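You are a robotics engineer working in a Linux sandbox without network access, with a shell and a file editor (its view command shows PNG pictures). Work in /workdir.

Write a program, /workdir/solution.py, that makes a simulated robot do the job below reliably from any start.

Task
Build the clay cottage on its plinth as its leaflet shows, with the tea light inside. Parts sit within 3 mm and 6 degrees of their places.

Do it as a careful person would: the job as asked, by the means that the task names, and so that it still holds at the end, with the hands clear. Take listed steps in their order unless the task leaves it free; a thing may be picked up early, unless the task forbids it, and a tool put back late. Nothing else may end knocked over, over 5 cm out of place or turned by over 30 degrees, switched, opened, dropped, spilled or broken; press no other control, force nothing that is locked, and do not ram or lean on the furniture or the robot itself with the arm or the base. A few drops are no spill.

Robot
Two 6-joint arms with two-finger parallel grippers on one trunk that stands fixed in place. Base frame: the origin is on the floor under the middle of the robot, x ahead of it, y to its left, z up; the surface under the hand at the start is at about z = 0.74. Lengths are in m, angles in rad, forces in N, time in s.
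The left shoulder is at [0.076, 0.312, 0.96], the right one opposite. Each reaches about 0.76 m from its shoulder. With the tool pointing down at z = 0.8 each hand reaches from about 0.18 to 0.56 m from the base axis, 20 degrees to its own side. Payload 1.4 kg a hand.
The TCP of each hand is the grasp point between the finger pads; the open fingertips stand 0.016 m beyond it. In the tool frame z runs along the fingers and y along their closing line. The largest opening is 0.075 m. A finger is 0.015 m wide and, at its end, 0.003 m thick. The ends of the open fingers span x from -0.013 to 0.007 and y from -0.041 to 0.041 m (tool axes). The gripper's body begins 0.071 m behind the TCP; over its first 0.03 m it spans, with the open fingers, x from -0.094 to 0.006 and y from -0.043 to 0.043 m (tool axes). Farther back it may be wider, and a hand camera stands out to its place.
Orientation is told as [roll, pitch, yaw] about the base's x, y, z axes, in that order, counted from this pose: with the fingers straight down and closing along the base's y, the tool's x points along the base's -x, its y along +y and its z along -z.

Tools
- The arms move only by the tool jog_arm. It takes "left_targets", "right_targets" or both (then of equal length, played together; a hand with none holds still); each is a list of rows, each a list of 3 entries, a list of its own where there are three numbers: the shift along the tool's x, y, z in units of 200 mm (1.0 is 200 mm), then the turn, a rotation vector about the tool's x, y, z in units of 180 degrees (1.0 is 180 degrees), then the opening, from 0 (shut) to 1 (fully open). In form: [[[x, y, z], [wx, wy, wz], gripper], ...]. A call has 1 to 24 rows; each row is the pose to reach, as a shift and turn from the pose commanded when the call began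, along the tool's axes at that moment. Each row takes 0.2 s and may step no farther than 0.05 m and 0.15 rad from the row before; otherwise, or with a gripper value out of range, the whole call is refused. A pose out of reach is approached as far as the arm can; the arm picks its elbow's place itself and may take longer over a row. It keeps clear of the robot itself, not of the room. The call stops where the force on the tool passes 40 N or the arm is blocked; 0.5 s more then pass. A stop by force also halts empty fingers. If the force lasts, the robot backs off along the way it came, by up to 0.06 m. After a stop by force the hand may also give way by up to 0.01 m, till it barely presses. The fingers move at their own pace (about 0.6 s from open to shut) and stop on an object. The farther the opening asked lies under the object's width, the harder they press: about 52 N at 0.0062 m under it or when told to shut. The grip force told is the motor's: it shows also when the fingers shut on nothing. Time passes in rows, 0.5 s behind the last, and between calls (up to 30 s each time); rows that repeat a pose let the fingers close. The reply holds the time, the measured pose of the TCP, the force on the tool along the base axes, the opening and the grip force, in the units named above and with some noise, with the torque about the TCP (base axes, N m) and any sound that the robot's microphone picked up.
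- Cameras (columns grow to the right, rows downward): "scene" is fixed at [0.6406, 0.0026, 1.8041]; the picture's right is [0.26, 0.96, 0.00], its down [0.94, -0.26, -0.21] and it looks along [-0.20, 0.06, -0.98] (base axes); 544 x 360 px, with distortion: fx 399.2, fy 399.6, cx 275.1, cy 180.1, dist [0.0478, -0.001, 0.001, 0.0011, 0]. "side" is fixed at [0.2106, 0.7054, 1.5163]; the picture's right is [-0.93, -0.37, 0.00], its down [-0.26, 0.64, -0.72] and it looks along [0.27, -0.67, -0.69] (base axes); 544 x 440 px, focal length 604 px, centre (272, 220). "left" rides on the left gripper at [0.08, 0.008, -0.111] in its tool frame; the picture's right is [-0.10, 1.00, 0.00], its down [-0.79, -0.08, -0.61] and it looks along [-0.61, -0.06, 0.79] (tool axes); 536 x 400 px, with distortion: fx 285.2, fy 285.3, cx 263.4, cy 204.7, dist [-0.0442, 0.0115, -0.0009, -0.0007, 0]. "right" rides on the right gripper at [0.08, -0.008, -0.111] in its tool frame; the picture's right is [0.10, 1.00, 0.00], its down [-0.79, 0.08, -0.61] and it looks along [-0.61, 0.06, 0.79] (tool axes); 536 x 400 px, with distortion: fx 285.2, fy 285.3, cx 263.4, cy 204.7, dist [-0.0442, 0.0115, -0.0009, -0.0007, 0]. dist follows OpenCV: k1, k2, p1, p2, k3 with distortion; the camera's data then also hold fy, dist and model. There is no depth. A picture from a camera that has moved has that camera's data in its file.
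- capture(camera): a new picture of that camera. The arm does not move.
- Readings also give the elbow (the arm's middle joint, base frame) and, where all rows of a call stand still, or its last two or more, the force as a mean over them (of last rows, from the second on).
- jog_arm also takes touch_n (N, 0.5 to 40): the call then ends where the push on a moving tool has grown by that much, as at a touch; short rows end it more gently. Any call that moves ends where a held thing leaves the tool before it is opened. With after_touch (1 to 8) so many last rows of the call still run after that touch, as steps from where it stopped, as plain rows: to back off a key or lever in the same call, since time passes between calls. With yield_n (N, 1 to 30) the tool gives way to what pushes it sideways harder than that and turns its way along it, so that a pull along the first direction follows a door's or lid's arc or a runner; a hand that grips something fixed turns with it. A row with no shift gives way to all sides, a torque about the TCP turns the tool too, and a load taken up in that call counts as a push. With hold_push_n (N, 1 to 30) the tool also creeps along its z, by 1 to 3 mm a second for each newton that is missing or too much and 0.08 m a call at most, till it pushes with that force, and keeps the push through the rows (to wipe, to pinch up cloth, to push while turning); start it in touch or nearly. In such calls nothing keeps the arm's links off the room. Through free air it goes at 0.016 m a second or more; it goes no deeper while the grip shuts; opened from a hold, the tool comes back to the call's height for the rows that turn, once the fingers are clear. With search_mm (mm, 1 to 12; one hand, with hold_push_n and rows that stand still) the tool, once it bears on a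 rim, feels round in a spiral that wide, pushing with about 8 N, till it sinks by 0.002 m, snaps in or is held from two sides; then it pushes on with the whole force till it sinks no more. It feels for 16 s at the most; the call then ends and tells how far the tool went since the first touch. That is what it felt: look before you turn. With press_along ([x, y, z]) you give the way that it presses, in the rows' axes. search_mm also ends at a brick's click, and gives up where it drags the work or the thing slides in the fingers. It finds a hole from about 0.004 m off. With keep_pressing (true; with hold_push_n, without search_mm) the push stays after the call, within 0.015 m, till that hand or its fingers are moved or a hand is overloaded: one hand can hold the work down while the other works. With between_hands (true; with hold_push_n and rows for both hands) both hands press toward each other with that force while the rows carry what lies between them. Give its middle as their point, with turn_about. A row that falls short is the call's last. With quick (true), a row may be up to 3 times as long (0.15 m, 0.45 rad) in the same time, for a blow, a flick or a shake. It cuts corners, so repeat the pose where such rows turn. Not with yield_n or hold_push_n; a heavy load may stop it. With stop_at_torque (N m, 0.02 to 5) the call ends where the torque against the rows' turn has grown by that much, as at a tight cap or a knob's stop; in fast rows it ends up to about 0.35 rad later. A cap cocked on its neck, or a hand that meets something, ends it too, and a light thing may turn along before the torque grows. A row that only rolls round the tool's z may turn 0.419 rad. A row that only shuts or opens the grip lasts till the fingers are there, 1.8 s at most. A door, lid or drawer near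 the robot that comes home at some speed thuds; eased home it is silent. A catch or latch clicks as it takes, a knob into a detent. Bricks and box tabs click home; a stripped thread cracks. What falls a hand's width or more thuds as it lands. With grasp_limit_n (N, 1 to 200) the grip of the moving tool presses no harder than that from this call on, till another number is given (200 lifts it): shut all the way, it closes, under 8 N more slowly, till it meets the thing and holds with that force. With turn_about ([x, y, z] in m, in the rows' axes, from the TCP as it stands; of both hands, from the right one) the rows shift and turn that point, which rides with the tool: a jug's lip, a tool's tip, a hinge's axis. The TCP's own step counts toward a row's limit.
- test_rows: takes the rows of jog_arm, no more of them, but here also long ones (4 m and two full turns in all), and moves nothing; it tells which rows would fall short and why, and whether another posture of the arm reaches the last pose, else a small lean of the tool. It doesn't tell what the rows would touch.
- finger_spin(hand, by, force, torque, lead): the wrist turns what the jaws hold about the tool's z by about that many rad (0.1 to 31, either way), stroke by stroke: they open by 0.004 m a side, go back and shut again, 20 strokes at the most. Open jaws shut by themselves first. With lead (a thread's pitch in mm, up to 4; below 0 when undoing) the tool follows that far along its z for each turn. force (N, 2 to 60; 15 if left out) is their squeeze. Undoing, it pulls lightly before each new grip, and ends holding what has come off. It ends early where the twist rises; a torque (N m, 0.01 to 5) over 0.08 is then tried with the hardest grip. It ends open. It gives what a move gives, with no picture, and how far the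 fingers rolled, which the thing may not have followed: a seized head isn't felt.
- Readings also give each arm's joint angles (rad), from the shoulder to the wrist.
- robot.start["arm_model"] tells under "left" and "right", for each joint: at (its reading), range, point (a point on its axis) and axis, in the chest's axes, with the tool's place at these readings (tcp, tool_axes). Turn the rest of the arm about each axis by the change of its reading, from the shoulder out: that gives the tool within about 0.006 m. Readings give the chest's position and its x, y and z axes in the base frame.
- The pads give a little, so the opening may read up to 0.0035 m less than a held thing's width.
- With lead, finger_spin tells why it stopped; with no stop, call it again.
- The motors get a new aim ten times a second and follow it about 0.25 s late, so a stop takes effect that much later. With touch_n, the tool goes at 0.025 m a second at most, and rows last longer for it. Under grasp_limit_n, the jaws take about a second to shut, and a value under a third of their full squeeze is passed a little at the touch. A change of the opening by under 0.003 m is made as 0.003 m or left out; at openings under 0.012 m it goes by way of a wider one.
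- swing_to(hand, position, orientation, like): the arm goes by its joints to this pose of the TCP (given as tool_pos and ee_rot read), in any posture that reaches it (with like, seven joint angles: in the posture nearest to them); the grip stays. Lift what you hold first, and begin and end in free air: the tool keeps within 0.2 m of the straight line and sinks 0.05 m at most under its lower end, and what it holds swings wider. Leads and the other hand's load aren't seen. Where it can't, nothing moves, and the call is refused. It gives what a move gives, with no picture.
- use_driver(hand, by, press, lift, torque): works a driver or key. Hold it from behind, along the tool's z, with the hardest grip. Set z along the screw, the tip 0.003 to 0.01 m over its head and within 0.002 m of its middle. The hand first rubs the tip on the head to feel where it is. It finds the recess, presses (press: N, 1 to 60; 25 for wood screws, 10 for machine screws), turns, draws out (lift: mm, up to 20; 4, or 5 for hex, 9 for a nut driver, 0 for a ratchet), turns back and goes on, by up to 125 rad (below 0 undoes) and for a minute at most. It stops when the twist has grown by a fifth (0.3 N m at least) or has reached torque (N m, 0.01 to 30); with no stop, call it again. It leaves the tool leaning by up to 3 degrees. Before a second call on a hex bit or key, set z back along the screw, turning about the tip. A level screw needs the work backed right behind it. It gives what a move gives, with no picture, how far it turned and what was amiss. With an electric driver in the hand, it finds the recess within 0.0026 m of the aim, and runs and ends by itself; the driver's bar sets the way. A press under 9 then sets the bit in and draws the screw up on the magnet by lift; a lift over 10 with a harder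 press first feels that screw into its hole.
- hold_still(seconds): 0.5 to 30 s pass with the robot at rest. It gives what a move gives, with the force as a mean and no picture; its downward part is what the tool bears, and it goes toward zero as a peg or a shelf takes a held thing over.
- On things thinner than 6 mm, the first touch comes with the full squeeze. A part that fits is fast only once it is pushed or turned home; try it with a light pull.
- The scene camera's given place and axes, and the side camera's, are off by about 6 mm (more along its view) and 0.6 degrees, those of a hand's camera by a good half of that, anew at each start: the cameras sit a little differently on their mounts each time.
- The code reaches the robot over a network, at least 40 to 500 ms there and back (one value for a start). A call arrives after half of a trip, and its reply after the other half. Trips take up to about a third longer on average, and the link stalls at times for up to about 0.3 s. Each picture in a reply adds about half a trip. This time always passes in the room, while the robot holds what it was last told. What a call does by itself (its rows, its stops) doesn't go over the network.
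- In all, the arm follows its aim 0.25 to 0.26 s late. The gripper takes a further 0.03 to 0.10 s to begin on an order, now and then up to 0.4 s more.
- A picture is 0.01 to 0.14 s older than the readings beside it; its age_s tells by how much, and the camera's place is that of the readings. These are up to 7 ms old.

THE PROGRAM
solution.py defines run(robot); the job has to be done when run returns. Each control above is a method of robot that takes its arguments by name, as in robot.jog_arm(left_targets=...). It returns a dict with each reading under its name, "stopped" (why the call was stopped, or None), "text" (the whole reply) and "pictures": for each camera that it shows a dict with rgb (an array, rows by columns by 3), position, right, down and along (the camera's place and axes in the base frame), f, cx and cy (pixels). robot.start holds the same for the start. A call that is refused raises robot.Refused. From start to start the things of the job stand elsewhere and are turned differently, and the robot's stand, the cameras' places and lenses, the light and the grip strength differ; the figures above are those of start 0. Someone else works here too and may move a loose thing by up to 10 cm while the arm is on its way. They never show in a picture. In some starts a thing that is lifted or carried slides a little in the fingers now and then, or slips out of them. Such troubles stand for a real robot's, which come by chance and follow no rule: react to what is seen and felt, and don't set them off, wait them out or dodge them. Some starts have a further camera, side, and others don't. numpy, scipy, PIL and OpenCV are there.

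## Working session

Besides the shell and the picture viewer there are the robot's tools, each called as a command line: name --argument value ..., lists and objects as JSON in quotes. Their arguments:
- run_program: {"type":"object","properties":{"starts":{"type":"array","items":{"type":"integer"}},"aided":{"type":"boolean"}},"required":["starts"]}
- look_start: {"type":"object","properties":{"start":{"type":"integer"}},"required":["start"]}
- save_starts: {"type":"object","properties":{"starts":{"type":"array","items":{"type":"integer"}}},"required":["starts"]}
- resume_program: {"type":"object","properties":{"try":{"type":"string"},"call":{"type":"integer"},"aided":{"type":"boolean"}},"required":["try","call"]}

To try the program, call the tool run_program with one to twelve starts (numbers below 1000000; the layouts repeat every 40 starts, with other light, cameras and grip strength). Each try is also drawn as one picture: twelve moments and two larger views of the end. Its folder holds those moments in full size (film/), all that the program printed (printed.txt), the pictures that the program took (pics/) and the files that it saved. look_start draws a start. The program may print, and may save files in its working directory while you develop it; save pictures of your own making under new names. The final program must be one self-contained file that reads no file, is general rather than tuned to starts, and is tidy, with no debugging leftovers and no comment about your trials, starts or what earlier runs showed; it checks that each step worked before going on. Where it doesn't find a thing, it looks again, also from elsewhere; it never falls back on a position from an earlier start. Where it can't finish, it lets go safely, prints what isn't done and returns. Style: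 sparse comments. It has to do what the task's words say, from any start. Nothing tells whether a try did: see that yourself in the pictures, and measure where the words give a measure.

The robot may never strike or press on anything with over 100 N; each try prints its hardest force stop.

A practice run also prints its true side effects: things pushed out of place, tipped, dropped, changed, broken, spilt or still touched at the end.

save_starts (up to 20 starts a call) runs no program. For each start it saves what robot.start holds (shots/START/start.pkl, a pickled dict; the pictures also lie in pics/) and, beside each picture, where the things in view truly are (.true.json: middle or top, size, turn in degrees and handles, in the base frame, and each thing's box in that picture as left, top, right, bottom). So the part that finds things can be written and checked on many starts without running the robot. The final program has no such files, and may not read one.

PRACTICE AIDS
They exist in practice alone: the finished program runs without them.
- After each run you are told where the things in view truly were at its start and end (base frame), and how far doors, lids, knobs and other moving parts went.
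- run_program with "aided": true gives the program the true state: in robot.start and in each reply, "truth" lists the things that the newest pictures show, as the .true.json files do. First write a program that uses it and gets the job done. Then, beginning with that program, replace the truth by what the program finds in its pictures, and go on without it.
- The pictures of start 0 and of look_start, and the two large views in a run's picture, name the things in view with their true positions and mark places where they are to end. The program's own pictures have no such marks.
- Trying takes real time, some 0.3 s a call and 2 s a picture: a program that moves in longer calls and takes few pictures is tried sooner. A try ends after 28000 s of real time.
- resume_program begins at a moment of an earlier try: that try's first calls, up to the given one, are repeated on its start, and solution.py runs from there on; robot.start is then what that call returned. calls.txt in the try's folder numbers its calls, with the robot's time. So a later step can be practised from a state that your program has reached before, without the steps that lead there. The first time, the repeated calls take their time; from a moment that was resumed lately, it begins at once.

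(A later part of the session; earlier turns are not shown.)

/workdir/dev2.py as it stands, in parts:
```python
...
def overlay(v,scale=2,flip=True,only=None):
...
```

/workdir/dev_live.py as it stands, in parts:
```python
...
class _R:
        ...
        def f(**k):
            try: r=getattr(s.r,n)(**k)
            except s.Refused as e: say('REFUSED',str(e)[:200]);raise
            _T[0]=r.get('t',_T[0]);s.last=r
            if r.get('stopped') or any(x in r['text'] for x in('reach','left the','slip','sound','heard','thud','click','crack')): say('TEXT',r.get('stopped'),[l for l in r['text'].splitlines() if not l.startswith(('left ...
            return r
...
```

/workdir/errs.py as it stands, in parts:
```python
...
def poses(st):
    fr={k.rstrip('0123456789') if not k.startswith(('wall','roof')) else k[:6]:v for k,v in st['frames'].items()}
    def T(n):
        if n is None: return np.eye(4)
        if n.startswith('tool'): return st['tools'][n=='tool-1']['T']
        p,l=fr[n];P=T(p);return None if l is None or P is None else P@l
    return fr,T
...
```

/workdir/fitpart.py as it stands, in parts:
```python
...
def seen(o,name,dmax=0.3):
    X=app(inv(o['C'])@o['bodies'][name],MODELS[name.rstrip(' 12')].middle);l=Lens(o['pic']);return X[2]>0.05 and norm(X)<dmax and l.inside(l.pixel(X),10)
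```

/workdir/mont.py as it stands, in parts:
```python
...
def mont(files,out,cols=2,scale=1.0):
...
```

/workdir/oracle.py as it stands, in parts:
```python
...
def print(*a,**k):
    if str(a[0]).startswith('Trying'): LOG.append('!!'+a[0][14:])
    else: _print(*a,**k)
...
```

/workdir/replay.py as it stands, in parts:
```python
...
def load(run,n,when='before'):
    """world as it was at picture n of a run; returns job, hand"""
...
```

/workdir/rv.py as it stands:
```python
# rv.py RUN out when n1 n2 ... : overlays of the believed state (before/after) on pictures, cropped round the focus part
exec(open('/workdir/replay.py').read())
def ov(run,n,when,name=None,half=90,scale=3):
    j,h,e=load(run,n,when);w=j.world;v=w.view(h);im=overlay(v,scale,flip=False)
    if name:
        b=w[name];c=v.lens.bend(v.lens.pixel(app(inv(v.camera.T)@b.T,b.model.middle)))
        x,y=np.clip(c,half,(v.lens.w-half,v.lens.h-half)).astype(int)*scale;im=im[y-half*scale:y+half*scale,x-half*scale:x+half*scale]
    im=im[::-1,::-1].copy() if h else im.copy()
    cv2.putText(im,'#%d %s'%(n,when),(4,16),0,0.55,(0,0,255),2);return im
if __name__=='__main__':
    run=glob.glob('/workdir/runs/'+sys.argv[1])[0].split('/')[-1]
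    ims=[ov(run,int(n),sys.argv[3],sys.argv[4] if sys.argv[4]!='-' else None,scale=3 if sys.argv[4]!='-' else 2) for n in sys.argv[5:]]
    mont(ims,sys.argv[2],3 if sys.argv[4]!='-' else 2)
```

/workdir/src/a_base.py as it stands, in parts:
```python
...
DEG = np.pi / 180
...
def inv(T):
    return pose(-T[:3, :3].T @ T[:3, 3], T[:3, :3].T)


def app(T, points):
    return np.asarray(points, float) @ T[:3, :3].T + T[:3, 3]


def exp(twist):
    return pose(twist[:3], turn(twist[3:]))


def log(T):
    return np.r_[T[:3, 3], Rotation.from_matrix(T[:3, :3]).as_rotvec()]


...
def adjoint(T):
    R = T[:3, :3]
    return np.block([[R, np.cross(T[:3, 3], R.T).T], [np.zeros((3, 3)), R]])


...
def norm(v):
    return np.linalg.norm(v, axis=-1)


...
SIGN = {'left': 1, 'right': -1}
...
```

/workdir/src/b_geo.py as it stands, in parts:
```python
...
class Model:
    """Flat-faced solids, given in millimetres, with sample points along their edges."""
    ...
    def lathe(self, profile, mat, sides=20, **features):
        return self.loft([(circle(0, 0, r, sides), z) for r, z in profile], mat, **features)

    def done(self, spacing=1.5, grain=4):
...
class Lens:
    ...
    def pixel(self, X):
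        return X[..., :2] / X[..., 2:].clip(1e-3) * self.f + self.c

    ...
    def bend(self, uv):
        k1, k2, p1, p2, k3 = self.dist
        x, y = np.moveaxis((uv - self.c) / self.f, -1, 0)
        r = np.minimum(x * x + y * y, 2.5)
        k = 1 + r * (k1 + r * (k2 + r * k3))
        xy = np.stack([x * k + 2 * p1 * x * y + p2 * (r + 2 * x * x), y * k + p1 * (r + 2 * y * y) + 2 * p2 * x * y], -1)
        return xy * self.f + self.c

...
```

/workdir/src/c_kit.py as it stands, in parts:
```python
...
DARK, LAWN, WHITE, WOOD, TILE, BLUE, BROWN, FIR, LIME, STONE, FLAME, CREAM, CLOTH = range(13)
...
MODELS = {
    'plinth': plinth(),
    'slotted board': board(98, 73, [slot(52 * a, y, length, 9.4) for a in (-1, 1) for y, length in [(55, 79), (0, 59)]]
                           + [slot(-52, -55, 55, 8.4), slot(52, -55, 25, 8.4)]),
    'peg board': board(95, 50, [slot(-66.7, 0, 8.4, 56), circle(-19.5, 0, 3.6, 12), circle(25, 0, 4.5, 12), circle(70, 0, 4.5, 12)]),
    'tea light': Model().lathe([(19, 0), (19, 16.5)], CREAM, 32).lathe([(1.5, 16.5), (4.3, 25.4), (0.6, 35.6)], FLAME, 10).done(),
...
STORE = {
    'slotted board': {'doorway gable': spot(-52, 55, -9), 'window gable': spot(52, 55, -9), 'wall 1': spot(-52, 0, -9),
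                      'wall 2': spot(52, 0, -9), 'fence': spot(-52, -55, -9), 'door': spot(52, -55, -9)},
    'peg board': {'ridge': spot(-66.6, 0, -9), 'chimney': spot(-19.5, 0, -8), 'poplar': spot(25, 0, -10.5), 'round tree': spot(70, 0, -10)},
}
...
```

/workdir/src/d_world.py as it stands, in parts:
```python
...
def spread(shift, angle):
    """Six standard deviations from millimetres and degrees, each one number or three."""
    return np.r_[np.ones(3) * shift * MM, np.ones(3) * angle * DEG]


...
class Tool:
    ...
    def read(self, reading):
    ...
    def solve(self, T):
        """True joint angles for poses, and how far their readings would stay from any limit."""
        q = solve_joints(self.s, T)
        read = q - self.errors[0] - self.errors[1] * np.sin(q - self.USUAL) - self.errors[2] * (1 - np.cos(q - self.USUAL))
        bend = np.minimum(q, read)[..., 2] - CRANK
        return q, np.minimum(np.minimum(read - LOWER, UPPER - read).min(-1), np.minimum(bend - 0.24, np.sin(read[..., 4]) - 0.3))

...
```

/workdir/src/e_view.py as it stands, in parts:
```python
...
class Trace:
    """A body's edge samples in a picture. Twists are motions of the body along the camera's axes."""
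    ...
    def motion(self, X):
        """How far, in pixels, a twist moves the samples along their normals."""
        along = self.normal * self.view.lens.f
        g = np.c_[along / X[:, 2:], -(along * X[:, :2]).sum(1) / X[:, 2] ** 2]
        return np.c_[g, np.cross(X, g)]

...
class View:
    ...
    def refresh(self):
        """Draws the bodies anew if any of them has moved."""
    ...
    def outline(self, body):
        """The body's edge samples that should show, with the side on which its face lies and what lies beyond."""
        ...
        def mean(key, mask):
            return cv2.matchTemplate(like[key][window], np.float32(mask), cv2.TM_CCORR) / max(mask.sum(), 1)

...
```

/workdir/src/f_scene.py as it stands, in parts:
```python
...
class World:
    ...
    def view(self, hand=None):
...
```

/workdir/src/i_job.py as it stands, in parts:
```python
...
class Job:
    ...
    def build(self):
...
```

View /tmp/a.png

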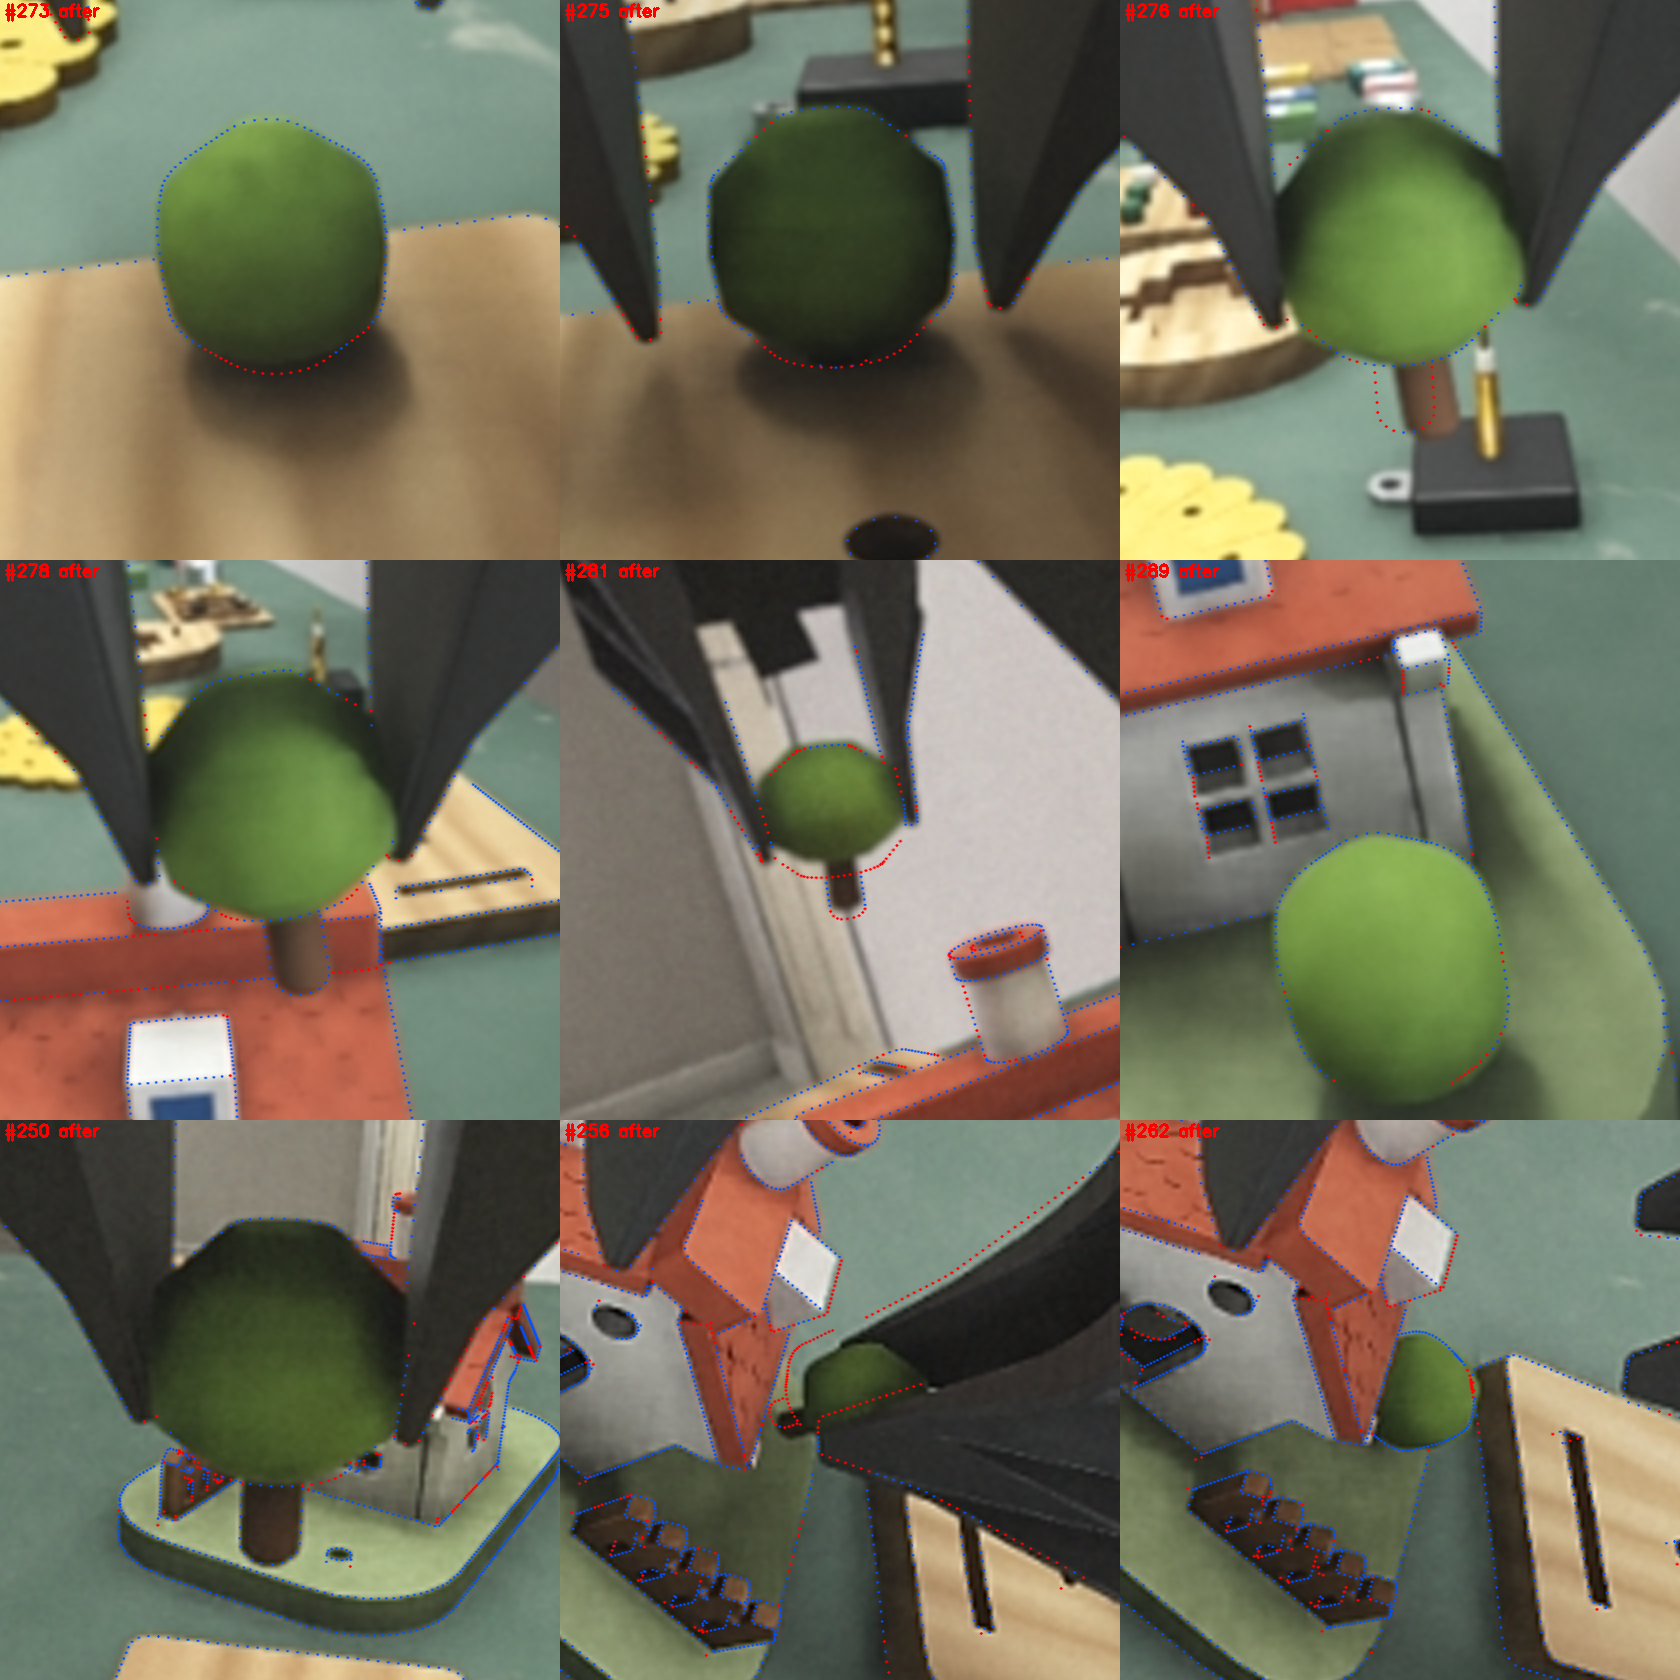

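```bash
cd /workdir && cat src/b_geo.py | head -190; cat > t.py <<'E'
exec(open('/workdir/errs.py').read().split("if __name__")[0])
rows=[]
for d in sorted(glob.glob('runs/02[345]*')):
    run=d.split('/')[-1]
    try: S=pickle.load(open(d+'/log.pkl','rb'))
    except Exception: continue
    for e in S:
        if e['side']=='scene': continue
        fr,T=poses(e['after'])
        for name in 'round tree','poplar','chimney':
            P=T(name)
            if P is None: continue
            C=T(e['side']);X=app(inv(C)@P,MODELS[name].middle)
            if X[2]>0.04 and abs(X[0]/X[2])<0.8 and abs(X[1]/X[2])<0.6 and norm(X)<0.22:
                ray=(app(P,MODELS[name].middle)-C[:3,3]);el=np.arcsin(-(ray@P[:3,2])/norm(ray))/DEG
                rows.append((name,run,e['n'],fr[name][0],e['side'],round(norm(X)*1e3),round(el)))
pickle.dump(rows,open('/tmp/rows.pkl','wb'))
import collections
print(collections.Counter(r[0] for r in rows))
for r in sorted([r for r in rows if r[0]=='round tree'],key=lambda r:abs(r[6]))[:40]: print(r)
E
python3 t.py
```

```text
# ---------------------------------------------------------------- solids and drawing

class Model:
    """Flat-faced solids, given in millimetres, with sample points along their edges."""

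    def __init__(self):
        self.verts, self.faces, self.mats, self.sunk, self.solids = [], [], [], [], []

    def _ring(self, poly, z, T):
        poly = np.array(poly, float)
        if np.sum(poly[:, 0] * np.roll(poly[:, 1], -1) - poly[:, 1] * np.roll(poly[:, 0], -1)) < 0:
            poly = poly[::-1]
        points = np.c_[poly, np.full(len(poly), z)] * MM
        self.verts += list(points if T is None else app(T, points))
        return list(range(len(self.verts) - len(poly), len(self.verts)))

    def _face(self, loops, mat, sunk=False):
        self.faces.append(loops)
        self.mats.append(mat)
        self.sunk.append(sunk)

    def _band(self, low, high, mat, sunk=False):
        for i in range(len(low)):
            self._face([[low[i - 1], low[i], high[i], high[i - 1]]], mat, sunk)

    def _top(self, ring, z, pockets, mat, T):
        loops = [ring]
        for poly, depth, *island in pockets:
            rim, floor = self._ring(poly, z, T), self._ring(poly, z - depth, T)
            self._band(floor[::-1], rim[::-1], mat, True)
            loops.append(rim[::-1])
            if island:
                foot, head = self._ring(island[0], z - depth, T), self._ring(island[0], z, T)
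                self._band(foot, head, mat, True)
                self._face([floor, foot[::-1]], mat, True)
                self._top(head, z, island[1], mat, T)
            else:
                self._face([floor], mat, True)
        self._face(loops, mat)
        return loops

    def loft(self, sections, mat, holes=(), pockets=(), T=None):
        first = len(self.verts)
        rings = [self._ring(poly, z, T) for poly, z in sections]
        self.solids.append(slice(first, len(self.verts)))
        for low, high in zip(rings, rings[1:]):
            self._band(low, high, mat)
        z0, z1 = sections[0][1], sections[-1][1]
        bottom, top = [rings[0][::-1]], self._top(rings[-1], z1, pockets, mat, T)
        for hole in holes:
            low, high = self._ring(hole, z0, T), self._ring(hole, z1, T)
            self._band(low[::-1], high[::-1], mat, True)
            bottom.append(low)
            top.append(high[::-1])
        self._face(bottom, mat)
        return self

    def prism(self, poly, z0, z1, mat, **features):
        return self.loft([(poly, z0), (poly, z1)], mat, **features)

    def plate(self, outline, thickness, mat, holes=()):
        """An outline in the x-z plane, drawn out along y."""
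        return self.prism(outline, -thickness / 2, thickness / 2, mat, holes=holes, T=pose(R=rx(np.pi / 2)))

    def lathe(self, profile, mat, sides=20, **features):
        return self.loft([(circle(0, 0, r, sides), z) for r, z in profile], mat, **features)

    def done(self, spacing=1.5, grain=4):
        V = self.verts = np.array(self.verts)
        self.mats, self.sunk = np.array(self.mats), np.array(self.sunk)
        normals = np.array([np.cross(V[f[0]], np.roll(V[f[0]], -1, 0)).sum(0) for f in self.faces])
        self.normals = normals / norm(normals)[:, None].clip(1e-15)
        self.anchor = np.array([f[0][0] for f in self.faces])
        owner = {(a, b): k for k, f in enumerate(self.faces) for loop in f for a, b in zip(loop, loop[1:] + loop[:1])}
        rows = []
        for (a, b), k in owner.items():
            if a < b and self.normals[k] @ self.normals[owner[b, a]] < 0.9999:
                n = max(1, round(norm(V[b] - V[a]) / (spacing * MM)))
                rows += [(a, b, k, owner[b, a], (i + 0.5) / n) for i in range(n)]
        rows = np.array(rows)
        self.ends, self.sides, self.share = rows[:, :2].astype(int), rows[:, 2:4].astype(int), rows[:, 4:]
        along = V[self.ends[:, 1]] - V[self.ends[:, 0]]
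        self.points = V[self.ends[:, 0]] + self.share * along
        self.tangents = along / norm(along)[:, None].clip(1e-12)
        self.sharp = (self.normals[self.sides[:, 0]] * self.normals[self.sides[:, 1]]).sum(1) < 0.75
        self.spacing = spacing * MM
        self.middle = (V.min(0) + V.max(0)) / 2
        self.radius = norm(V - self.middle).max()
        self.hulls = [bounding_planes(V[solid]) for solid in self.solids]
        self.skin = np.concatenate([skin(V[solid], grain * MM) for solid in self.solids])
        self.fuzz = 0.6 * max(grain - 4, 0) * MM
        self.bounds = V.min(0) - FAR, V.max(0) + FAR
        return self

    def distances(self, points):
        """About how far points lie outside the solids' convex hulls."""
        found = np.full(len(points), FAR)
        near = np.all((points > self.bounds[0]) & (points < self.bounds[1]), 1)
        for planes in self.hulls if near.any() else ():
            found[near] = np.minimum(found[near], (planes[:, :3] @ points[near].T + planes[:, 3:]).max(0))
        return found


class Block:
    """A solid whose place is taken as given."""
    known = True

    def __init__(self, model, T):
        self.model, self.T = model, T


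class Crowd:
    """Solids on a floor, to be kept clear of."""

    def __init__(self, bodies, floor=TABLE):
        self.solids = [(body.model, inv(body.T)) for body in bodies if body.known]
        self.floor = floor

    def distances(self, points):
        return np.min([points[:, 2] - self.floor] + [model.distances(app(T, points)) for model, T in self.solids], 0)

    def rooms(self, blocks):
        """How near the blocks come to the floor and to each solid."""
        rooms = np.full(1 + len(self.solids), FAR)
        for block in blocks:
            points, middle = app(block.T, block.model.skin), app(block.T, block.model.middle)
            rooms[0] = min(rooms[0], points[:, 2].min() - self.floor)
            for k, (model, T) in enumerate(self.solids, 1):
                at = app(T, middle)
                if norm(at - at.clip(*model.bounds)) < block.model.radius:
                    rooms[k] = min(rooms[k], model.distances(app(T, points)).min() - block.model.fuzz)
        return rooms

    def room(self, blocks):
        return self.rooms(blocks).min()


def bounding_planes(points):
    normals = np.r_[ConvexHull(points).equations[:, :3], np.eye(3), -np.eye(3)]
    kept = normals[:1]
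    for normal in normals:
        if (kept @ normal).max() < 0.995:
            kept = np.r_[kept, [normal]]
    return np.c_[kept, -(points @ kept.T).max(0)]


def skin(points, step):
    """Points that cover a convex hull."""
    hull = ConvexHull(points)
    found = [points[hull.vertices]]
    for corners in points[hull.simplices]:
        n = int(norm(corners - np.roll(corners, 1, 0)).max() / step) + 1
        found.append(np.array([(i, j, n - i - j) for i in range(n + 1) for j in range(n + 1 - i)]) / n @ corners)
    found = np.concatenate(found)
    return found[np.unique(np.round(found / step), axis=0, return_index=True)[1]]


def arc(x, y, r, start, end, steps):
    return [(x + r * np.cos(a * DEG), y + r * np.sin(a * DEG)) for a in np.linspace(start, end, steps + 1)]


def circle(x, y, r, sides=20, squash=1):
    return np.array(arc(0, 0, r, 0, 360, sides)[:-1]) * (1, squash) + (x, y)


def box(x0, x1, y0, y1):
    return [(x0, y0), (x1, y0), (x1, y1), (x0, y1)]


def slot(x, y, length, width):
    return box(x - length / 2, x + length / 2, y - width / 2, y + width / 2)


def rounded(hx, hy, r, steps):
    corners = [(1, 1), (-1, 1), (-1, -1), (1, -1)]
    return [p for k, (a, b) in enumerate(corners) for p in arc(a * (hx - r), b * (hy - r), r, 90 * k, 90 * k + 90, steps)]


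def mirrored(half):
    return list(half) + [(-x, y) for x, y in half[::-1] if x > 1e-6]


class Lens:
    """A camera's optics. Pixels are those of the ideal pinhole until they are bent."""

    def __init__(self, picture):
        self.f = np.array([picture['f'], picture.get('fy', picture['f'])], float)
        self.c = np.array([picture['cx'], picture['cy']], float)
Counter({'poplar': 682, 'round tree': 428, 'chimney': 423})
('round tree', '023_start16', 367, 'tool-1', 'right', 150, 13)
('round tree', '023_start16', 369, 'tool-1', 'right', 150, 13)
('round tree', '023_start16', 371, 'tool-1', 'right', 150, 13)
('round tree', '023_start16', 373, 'tool-1', 'right', 150, 13)
('round tree', '023_start16', 375, 'tool-1', 'right', 150, 13)
('round tree', '023_start16', 377, 'tool-1', 'right', 150, 13)
('round tree', '023_start16', 379, 'tool-1', 'right', 150, 13)
('round tree', '023_start16', 381, 'tool-1', 'right', 150, 13)
('round tree', '023_start16', 383, 'tool-1', 'right', 150, 13)
('round tree', '023_start16', 385, 'tool-1', 'right', 150, 13)
('round tree', '023_start16', 387, 'tool-1', 'right', 150, 13)
('round tree', '023_start16', 389, 'tool-1', 'right', 150, 13)
('round tree', '023_start16', 391, 'tool-1', 'right', 150, 13)
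('round tree', '023_start16', 397, 'tool-1', 'right', 150, 14)
('round tree', '023_start16', 399, 'tool-1', 'right', 150, 14)
('round tree', '023_start16', 401, 'tool-1', 'right', 150, 14)
('round tree', '023_start16', 403, 'tool-1', 'right', 150, 14)
('round tree', '023_start16', 405, 'tool-1', 'right', 150, 14)
('round tree', '025_start30', 280, 'tool1', 'left', 158, 14)
('round tree', '025_start30', 283, 'tool1', 'left', 158, 14)
('round tree', '025_start30', 285, 'tool1', 'left', 157, 14)
('round tree', '023_start16', 395, 'tool-1', 'right', 150, 15)
('round tree', '025_start24', 254, 'tool-1', 'right', 148, 15)
('round tree', '025_start24', 257, 'tool-1', 'right', 147, 15)
('round tree', '025_start24', 259, 'tool-1', 'right', 147, 15)
('round tree', '025_start24', 261, 'tool-1', 'right', 147, 15)
('round tree', '025_start30', 278, 'tool1', 'left', 158, 15)
('round tree', '025_start30', 287, 'tool1', 'left', 157, 15)
('round tree', '025_start24', 252, 'tool-1', 'right', 147, 16)
('round tree', '023_start16', 363, 'tool-1', 'right', 151, 17)
('round tree', '023_start16', 365, 'tool-1', 'right', 151, 17)
('round tree', '025_start24', 250, 'tool-1', 'right', 147, 17)
('round tree', '023_start16', 362, 'peg board', 'right', 148, 19)
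('round tree', '025_start24', 248, 'peg board', 'right', 146, 19)
('round tree', '025_start24', 249, 'peg board', 'right', 146, 19)
('round tree', '025_start30', 275, 'peg board', 'left', 154, 21)
('round tree', '025_start30', 276, 'tool1', 'left', 156, 21)
('round tree', '023_start16', 327, 'peg board', 'left', 187, 24)
('round tree', '024_start16', 70, 'peg board', 'left', 188, 25)
('round tree', '024_start16', 71, 'peg board', 'left', 188, 25)
```

```bash
cd /workdir && cat > t.py <<'E'
exec(open('/workdir/rv.py').read().split("if __name__")[0])
def raw(run,n,name,half=48,scale=8):
    j,h,e=load(run,n,'after');w=j.world;v=w.view(h);b=w[name]
    c=v.lens.bend(v.lens.pixel(app(inv(v.camera.T)@b.T,b.model.middle)));x,y=np.clip(c,half,(v.lens.w-half,v.lens.h-half)).astype(int)
    im=np.uint8(255*(v.image/255)**0.6)[y-half:y+half,x-half:x+half][::-1,::-1,::-1]
    return cv2.resize(im,None,fx=scale,fy=scale,interpolation=cv2.INTER_CUBIC)
mont([raw('023_start16',367,'round tree',56,5),raw('023_start16',363,'round tree',56,5),raw('025_start30',275,'round tree',56,5),raw('025_start24',248,'round tree',56,5),raw('025_start30',281,'round tree',40,7),raw('025_start24',255,'round tree',40,7)],'/tmp/a.png',3)
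E
python3 t.py
```

```text
(no output)
```

View /tmp/a.png

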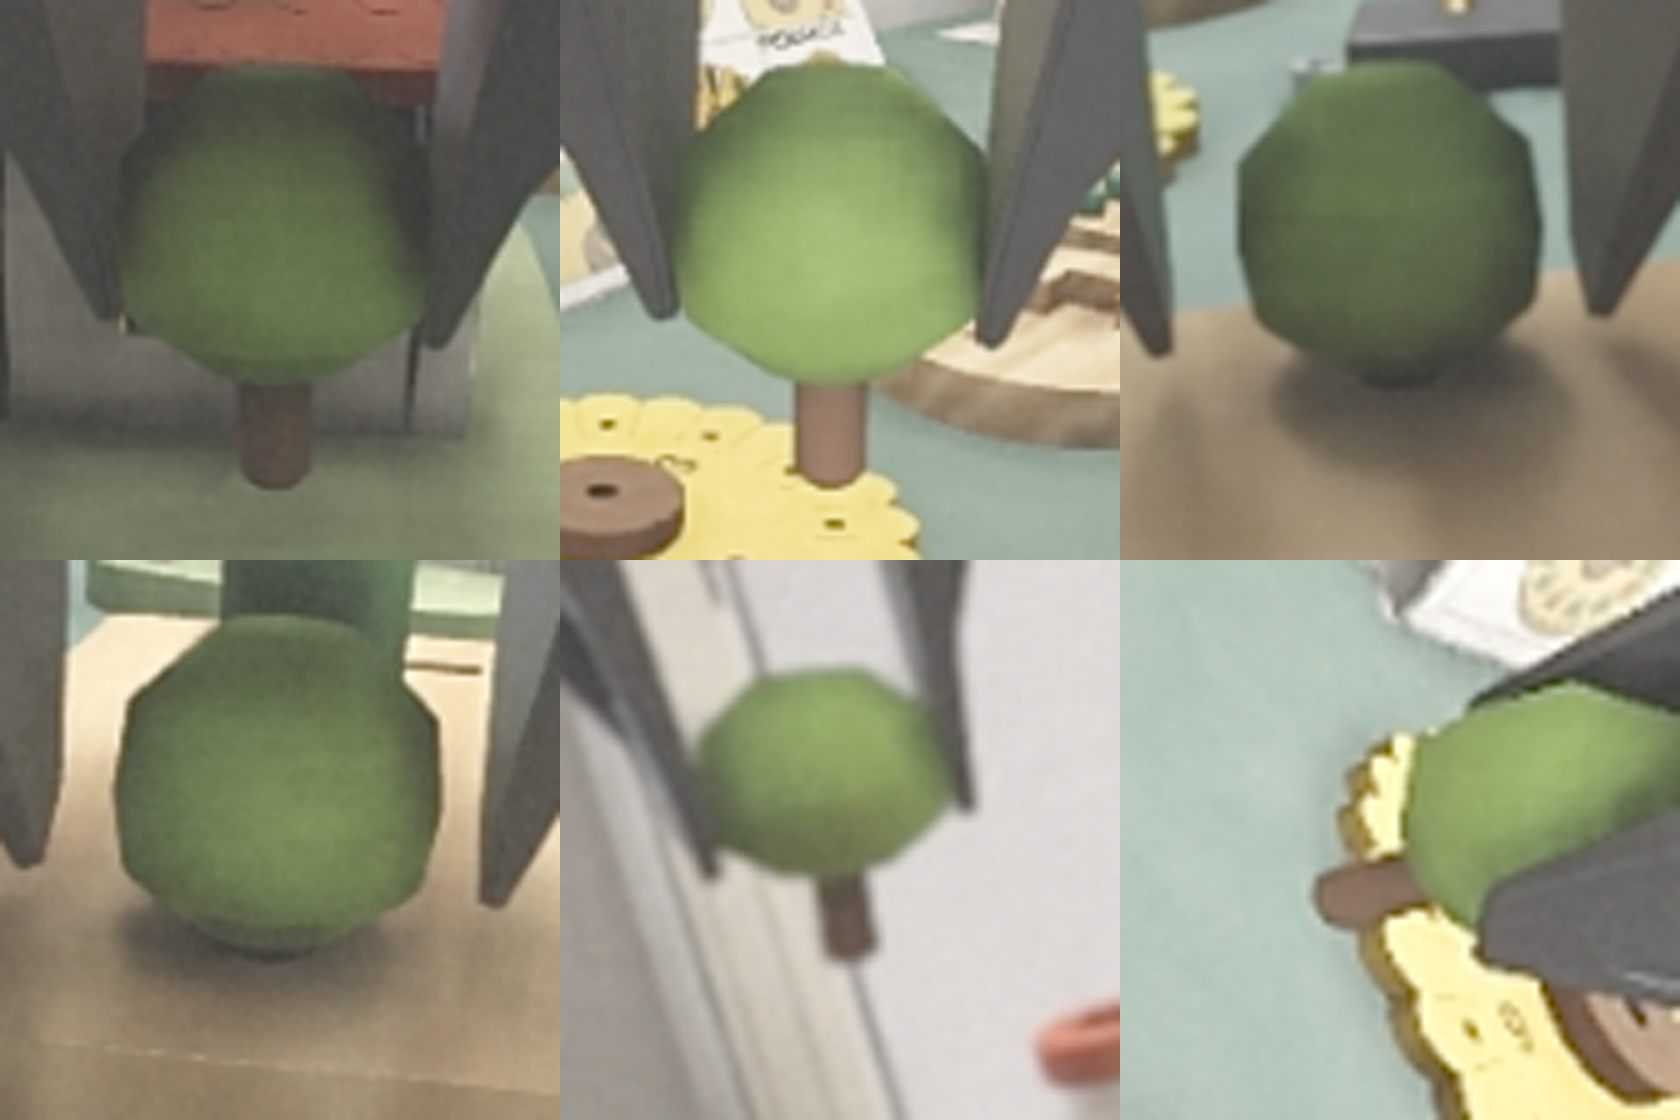

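```bash
cd /workdir && cat > fit2.py <<'E'
# fit2.py : fits a lathe model's parameters to logged close views
exec(open('/workdir/errs.py').read().split("if __name__")[0])
np.set_printoptions(precision=2)
rows=pickle.load(open('/tmp/rows.pkl','rb'))
def prep(name,run,n):
    j,h,e=load(run,n,'after');w=j.world;v=w.view(h);b=w[name]
    if b.parent is w['peg board']: b.local=STORE['peg board'][name].copy();v.sd=spread((0.7,0.7,0.5),0.7)
    elif isinstance(b.parent,Tool): v.sd=spread(1.2,4)
    else: return None
    v.b=b;v.L0=b.local.copy();v.tag=(run,n);return v
def fit(name,build,par,free,views,sched=((6,(3,2)),(4,(2,1.5,1)),(3,(1.5,1)),(3,(1,0.7)),(3,(1,0.7)),(3,(1,0.7)),(3,(1,0.7)))):
    for R,sigs in sched:
        m=build(par).done(1.0);dV=[]
        for k in free:
            D=(np.array(build({**par,k:par[k]+0.01}).verts)-m.verts)/0.01;dV.append(D[m.ends[:,0]]*(1-m.share)+D[m.ends[:,1]]*m.share)
        dV=np.array(dV);H=np.eye(len(free))*3;g=np.zeros(len(free));st=[]
        for v in views:
            b=v.b;b.model=m;v.shown=[];v.refresh();t=Trace(v,b)
            if len(t.uv)<10: continue
            i=v.outline(b)[0];t.reach=R;off,w=t.edges;C=inv(v.camera.T);L=np.diag(1/v.sd);n=t.normal
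            for sg in sigs:
                T=C@b.T;X=app(T,m.points[i]);e=off-((v.lens.pixel(X)-t.uv)*n).sum(1)[:,None];k=w*np.exp(-0.5*(e/sg)**2);k/=k.sum(1,keepdims=True)+0.08
                W=k.sum(1);r=(k*e).sum(1)/W.clip(1e-9);J0=t.motion(X);J=J0@adjoint(T);sw=np.sqrt(W*t.worth)[:,None]/sg
                Jw=np.r_[J*sw,L];rw=np.r_[r*sw[:,0],L@log(inv(b.local)@v.L0)];x=np.linalg.lstsq(Jw,rw,rcond=None)[0];b.local=b.local@exp(x)
            A=np.r_[np.einsum('knc,nc->nk',dV[:,i],J0[:,:3]@T[:3,:3])*sw,np.zeros((6,len(free)))]
            A-=Jw@np.linalg.lstsq(Jw,A,rcond=None)[0];H+=A.T@A;g+=A.T@rw;st.append((W.mean(),np.sqrt((W*r*r).sum()/W.sum())))
        x=np.linalg.solve(H,g)
        for k,val in zip(free,x): par[k]+=val
        print(name,np.mean(st,0),', '.join('%s=%.2f(%.2f)'%(k,par[k],s) for k,s in zip(free,np.sqrt(np.diag(np.linalg.inv(H))))),flush=True)
def ns(P): return type('P',(),P)
def bush(P):
    g=ns(P);return Model().lathe([(g.tr-g.ch,0),(g.tr,g.cz),(g.tr,g.z0)],BROWN,12).lathe([(g.r0,g.z0),(g.r1,g.z1),(g.r2,g.z2),(g.r3,g.z3),(g.r4,g.top)],LIME,24)
def poplar(P):
    g=ns(P);return Model().lathe([(g.tr-g.ch,0),(g.tr,g.cz),(g.tr,g.z0)],BROWN,12).lathe([(g.r0,g.z0),(g.r1,g.z1),(g.r2,g.z2),(g.r3,g.z3),(g.r4,g.z4),(g.r5,g.top)],FIR,24)
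def pickviews(name,k=45):
    rs=[r for r in rows if r[0]==name and r[6]<55 and r[5]<190 and (r[3]=='peg board' or r[3]=='tool%d'%SIGN[r[4]])];seen=collections.Counter();out=[]
    for r in sorted(rs,key=lambda r:r[6]):
        seen[r[1],r[3]]+=1
        if seen[r[1],r[3]]<=2: out.append(r)
    return [v for r in out[:k] if (v:=prep(name,r[1],r[2]))]
def show(views,out):
    ims=[]
    for v in views[:12]:
        v.shown=[];v.refresh();b=v.b;im=overlay(v,4,flip=False);c=v.lens.bend(v.lens.pixel(app(inv(v.camera.T)@b.T,b.model.middle)));half=56 if b.name!='poplar' else 75
        x,y=np.clip(c,half,(v.lens.w-half,v.lens.h-half)).astype(int)*4;ims.append(im[y-half*4:y+half*4,x-half*4:x+half*4][::-1,::-1].copy())
    mont(ims,out,4,0.9 if b.name!='poplar' else 0.7)
if __name__=='__main__':
    if sys.argv[1]=='r':
        V=pickviews('round tree');P=dict(tr=4,ch=1,cz=1.2,z0=14,r0=6.5,z1=21,r1=15.3,z2=29,r2=16.5,z3=36.7,r3=15.3,r4=6.4,top=44)
        fit('round tree',bush,P,[k for k in P if k not in('top','ch','cz')],V);show(V,'/tmp/a.png')
    else:
        V=pickviews('poplar');P=dict(tr=4,ch=1,cz=1.2,z0=16,r0=7,z1=23,r1=12,z2=45,r2=12.4,z3=52,r3=11.3,z4=62,r4=8.7,r5=2.8,top=72)
        fit('poplar',poplar,P,[k for k in P if k not in('top','ch','cz')],V);show(V,'/tmp/b.png')
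E
(python3 fit2.py r > /tmp/r.txt 2>&1 &) ; python3 fit2.py p; cat /tmp/r.txt
```

```text
poplar [0.83 0.4 ] tr=4.07(0.12), z0=15.87(0.28), r0=6.95(0.28), z1=22.86(0.21), r1=11.92(0.07), z2=45.33(0.47), r2=12.43(0.07), z3=51.93(0.54), r3=11.16(0.14), z4=62.05(0.35), r4=8.90(0.17), r5=2.86(0.11)
poplar [0.82 0.25] tr=4.08(0.07), z0=15.83(0.19), r0=6.84(0.17), z1=22.97(0.13), r1=11.91(0.04), z2=45.84(0.30), r2=12.42(0.04), z3=51.91(0.55), r3=11.17(0.12), z4=62.12(0.19), r4=8.92(0.09), r5=2.95(0.06)
poplar [0.82 0.24] tr=4.08(0.07), z0=15.82(0.19), r0=6.82(0.17), z1=23.00(0.13), r1=11.91(0.04), z2=46.02(0.30), r2=12.42(0.04), z3=51.92(0.56), r3=11.16(0.13), z4=62.11(0.19), r4=8.92(0.09), r5=2.97(0.06)
poplar [0.81 0.2 ] tr=4.06(0.05), z0=15.87(0.14), r0=6.82(0.13), z1=23.06(0.10), r1=11.91(0.03), z2=46.14(0.22), r2=12.41(0.03), z3=51.92(0.56), r3=11.17(0.13), z4=62.13(0.14), r4=8.93(0.07), r5=3.00(0.05)
poplar [0.81 0.2 ] tr=4.05(0.05), z0=15.88(0.14), r0=6.83(0.13), z1=23.06(0.10), r1=11.91(0.03), z2=46.17(0.22), r2=12.41(0.03), z3=51.93(0.56), r3=11.17(0.13), z4=62.13(0.14), r4=8.93(0.07), r5=3.01(0.05)
poplar [0.81 0.2 ] tr=4.05(0.05), z0=15.89(0.14), r0=6.83(0.13), z1=23.07(0.10), r1=11.91(0.03), z2=46.17(0.22), r2=12.41(0.03), z3=51.93(0.56), r3=11.17(0.13), z4=62.13(0.14), r4=8.94(0.07), r5=3.02(0.05)
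poplar [0.81 0.2 ] tr=4.05(0.05), z0=15.89(0.14), r0=6.83(0.13), z1=23.07(0.10), r1=11.91(0.03), z2=46.18(0.22), r2=12.41(0.03), z3=51.93(0.56), r3=11.17(0.13), z4=62.13(0.14), r4=8.94(0.07), r5=3.02(0.05)
round tree [0.65 1.07] tr=4.03(0.17), z0=13.60(0.31), r0=7.38(0.46), z1=19.99(0.26), r1=15.46(0.17), z2=28.73(0.50), r2=16.35(0.12), z3=35.84(0.17), r3=15.46(0.08), r4=6.40(0.26)
round tree [0.75 0.4 ] tr=3.94(0.10), z0=13.56(0.27), r0=7.49(0.40), z1=19.52(0.17), r1=15.40(0.09), z2=28.01(0.44), r2=16.45(0.07), z3=35.87(0.15), r3=15.38(0.09), r4=6.63(0.14)
round tree [0.76 0.36] tr=3.94(0.10), z0=13.55(0.27), r0=7.49(0.42), z1=19.39(0.17), r1=15.33(0.09), z2=27.52(0.41), r2=16.46(0.07), z3=35.83(0.16), r3=15.40(0.09), r4=6.69(0.13)
round tree [0.75 0.3 ] tr=3.93(0.07), z0=13.66(0.23), r0=7.48(0.37), z1=19.53(0.14), r1=15.30(0.07), z2=27.17(0.34), r2=16.45(0.05), z3=35.88(0.12), r3=15.42(0.06), r4=6.82(0.10)
round tree [0.75 0.3 ] tr=3.93(0.07), z0=13.71(0.23), r0=7.50(0.36), z1=19.57(0.14), r1=15.29(0.07), z2=26.97(0.34), r2=16.44(0.05), z3=35.90(0.12), r3=15.43(0.06), r4=6.88(0.10)
round tree [0.75 0.29] tr=3.93(0.07), z0=13.70(0.23), r0=7.52(0.37), z1=19.55(0.14), r1=15.29(0.07), z2=26.85(0.34), r2=16.43(0.05), z3=35.89(0.12), r3=15.44(0.06), r4=6.87(0.10)
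round tree [0.75 0.29] tr=3.93(0.07), z0=13.72(0.23), r0=7.53(0.36), z1=19.56(0.14), r1=15.28(0.07), z2=26.79(0.35), r2=16.43(0.05), z3=35.89(0.12), r3=15.44(0.06), r4=6.89(0.10)
```

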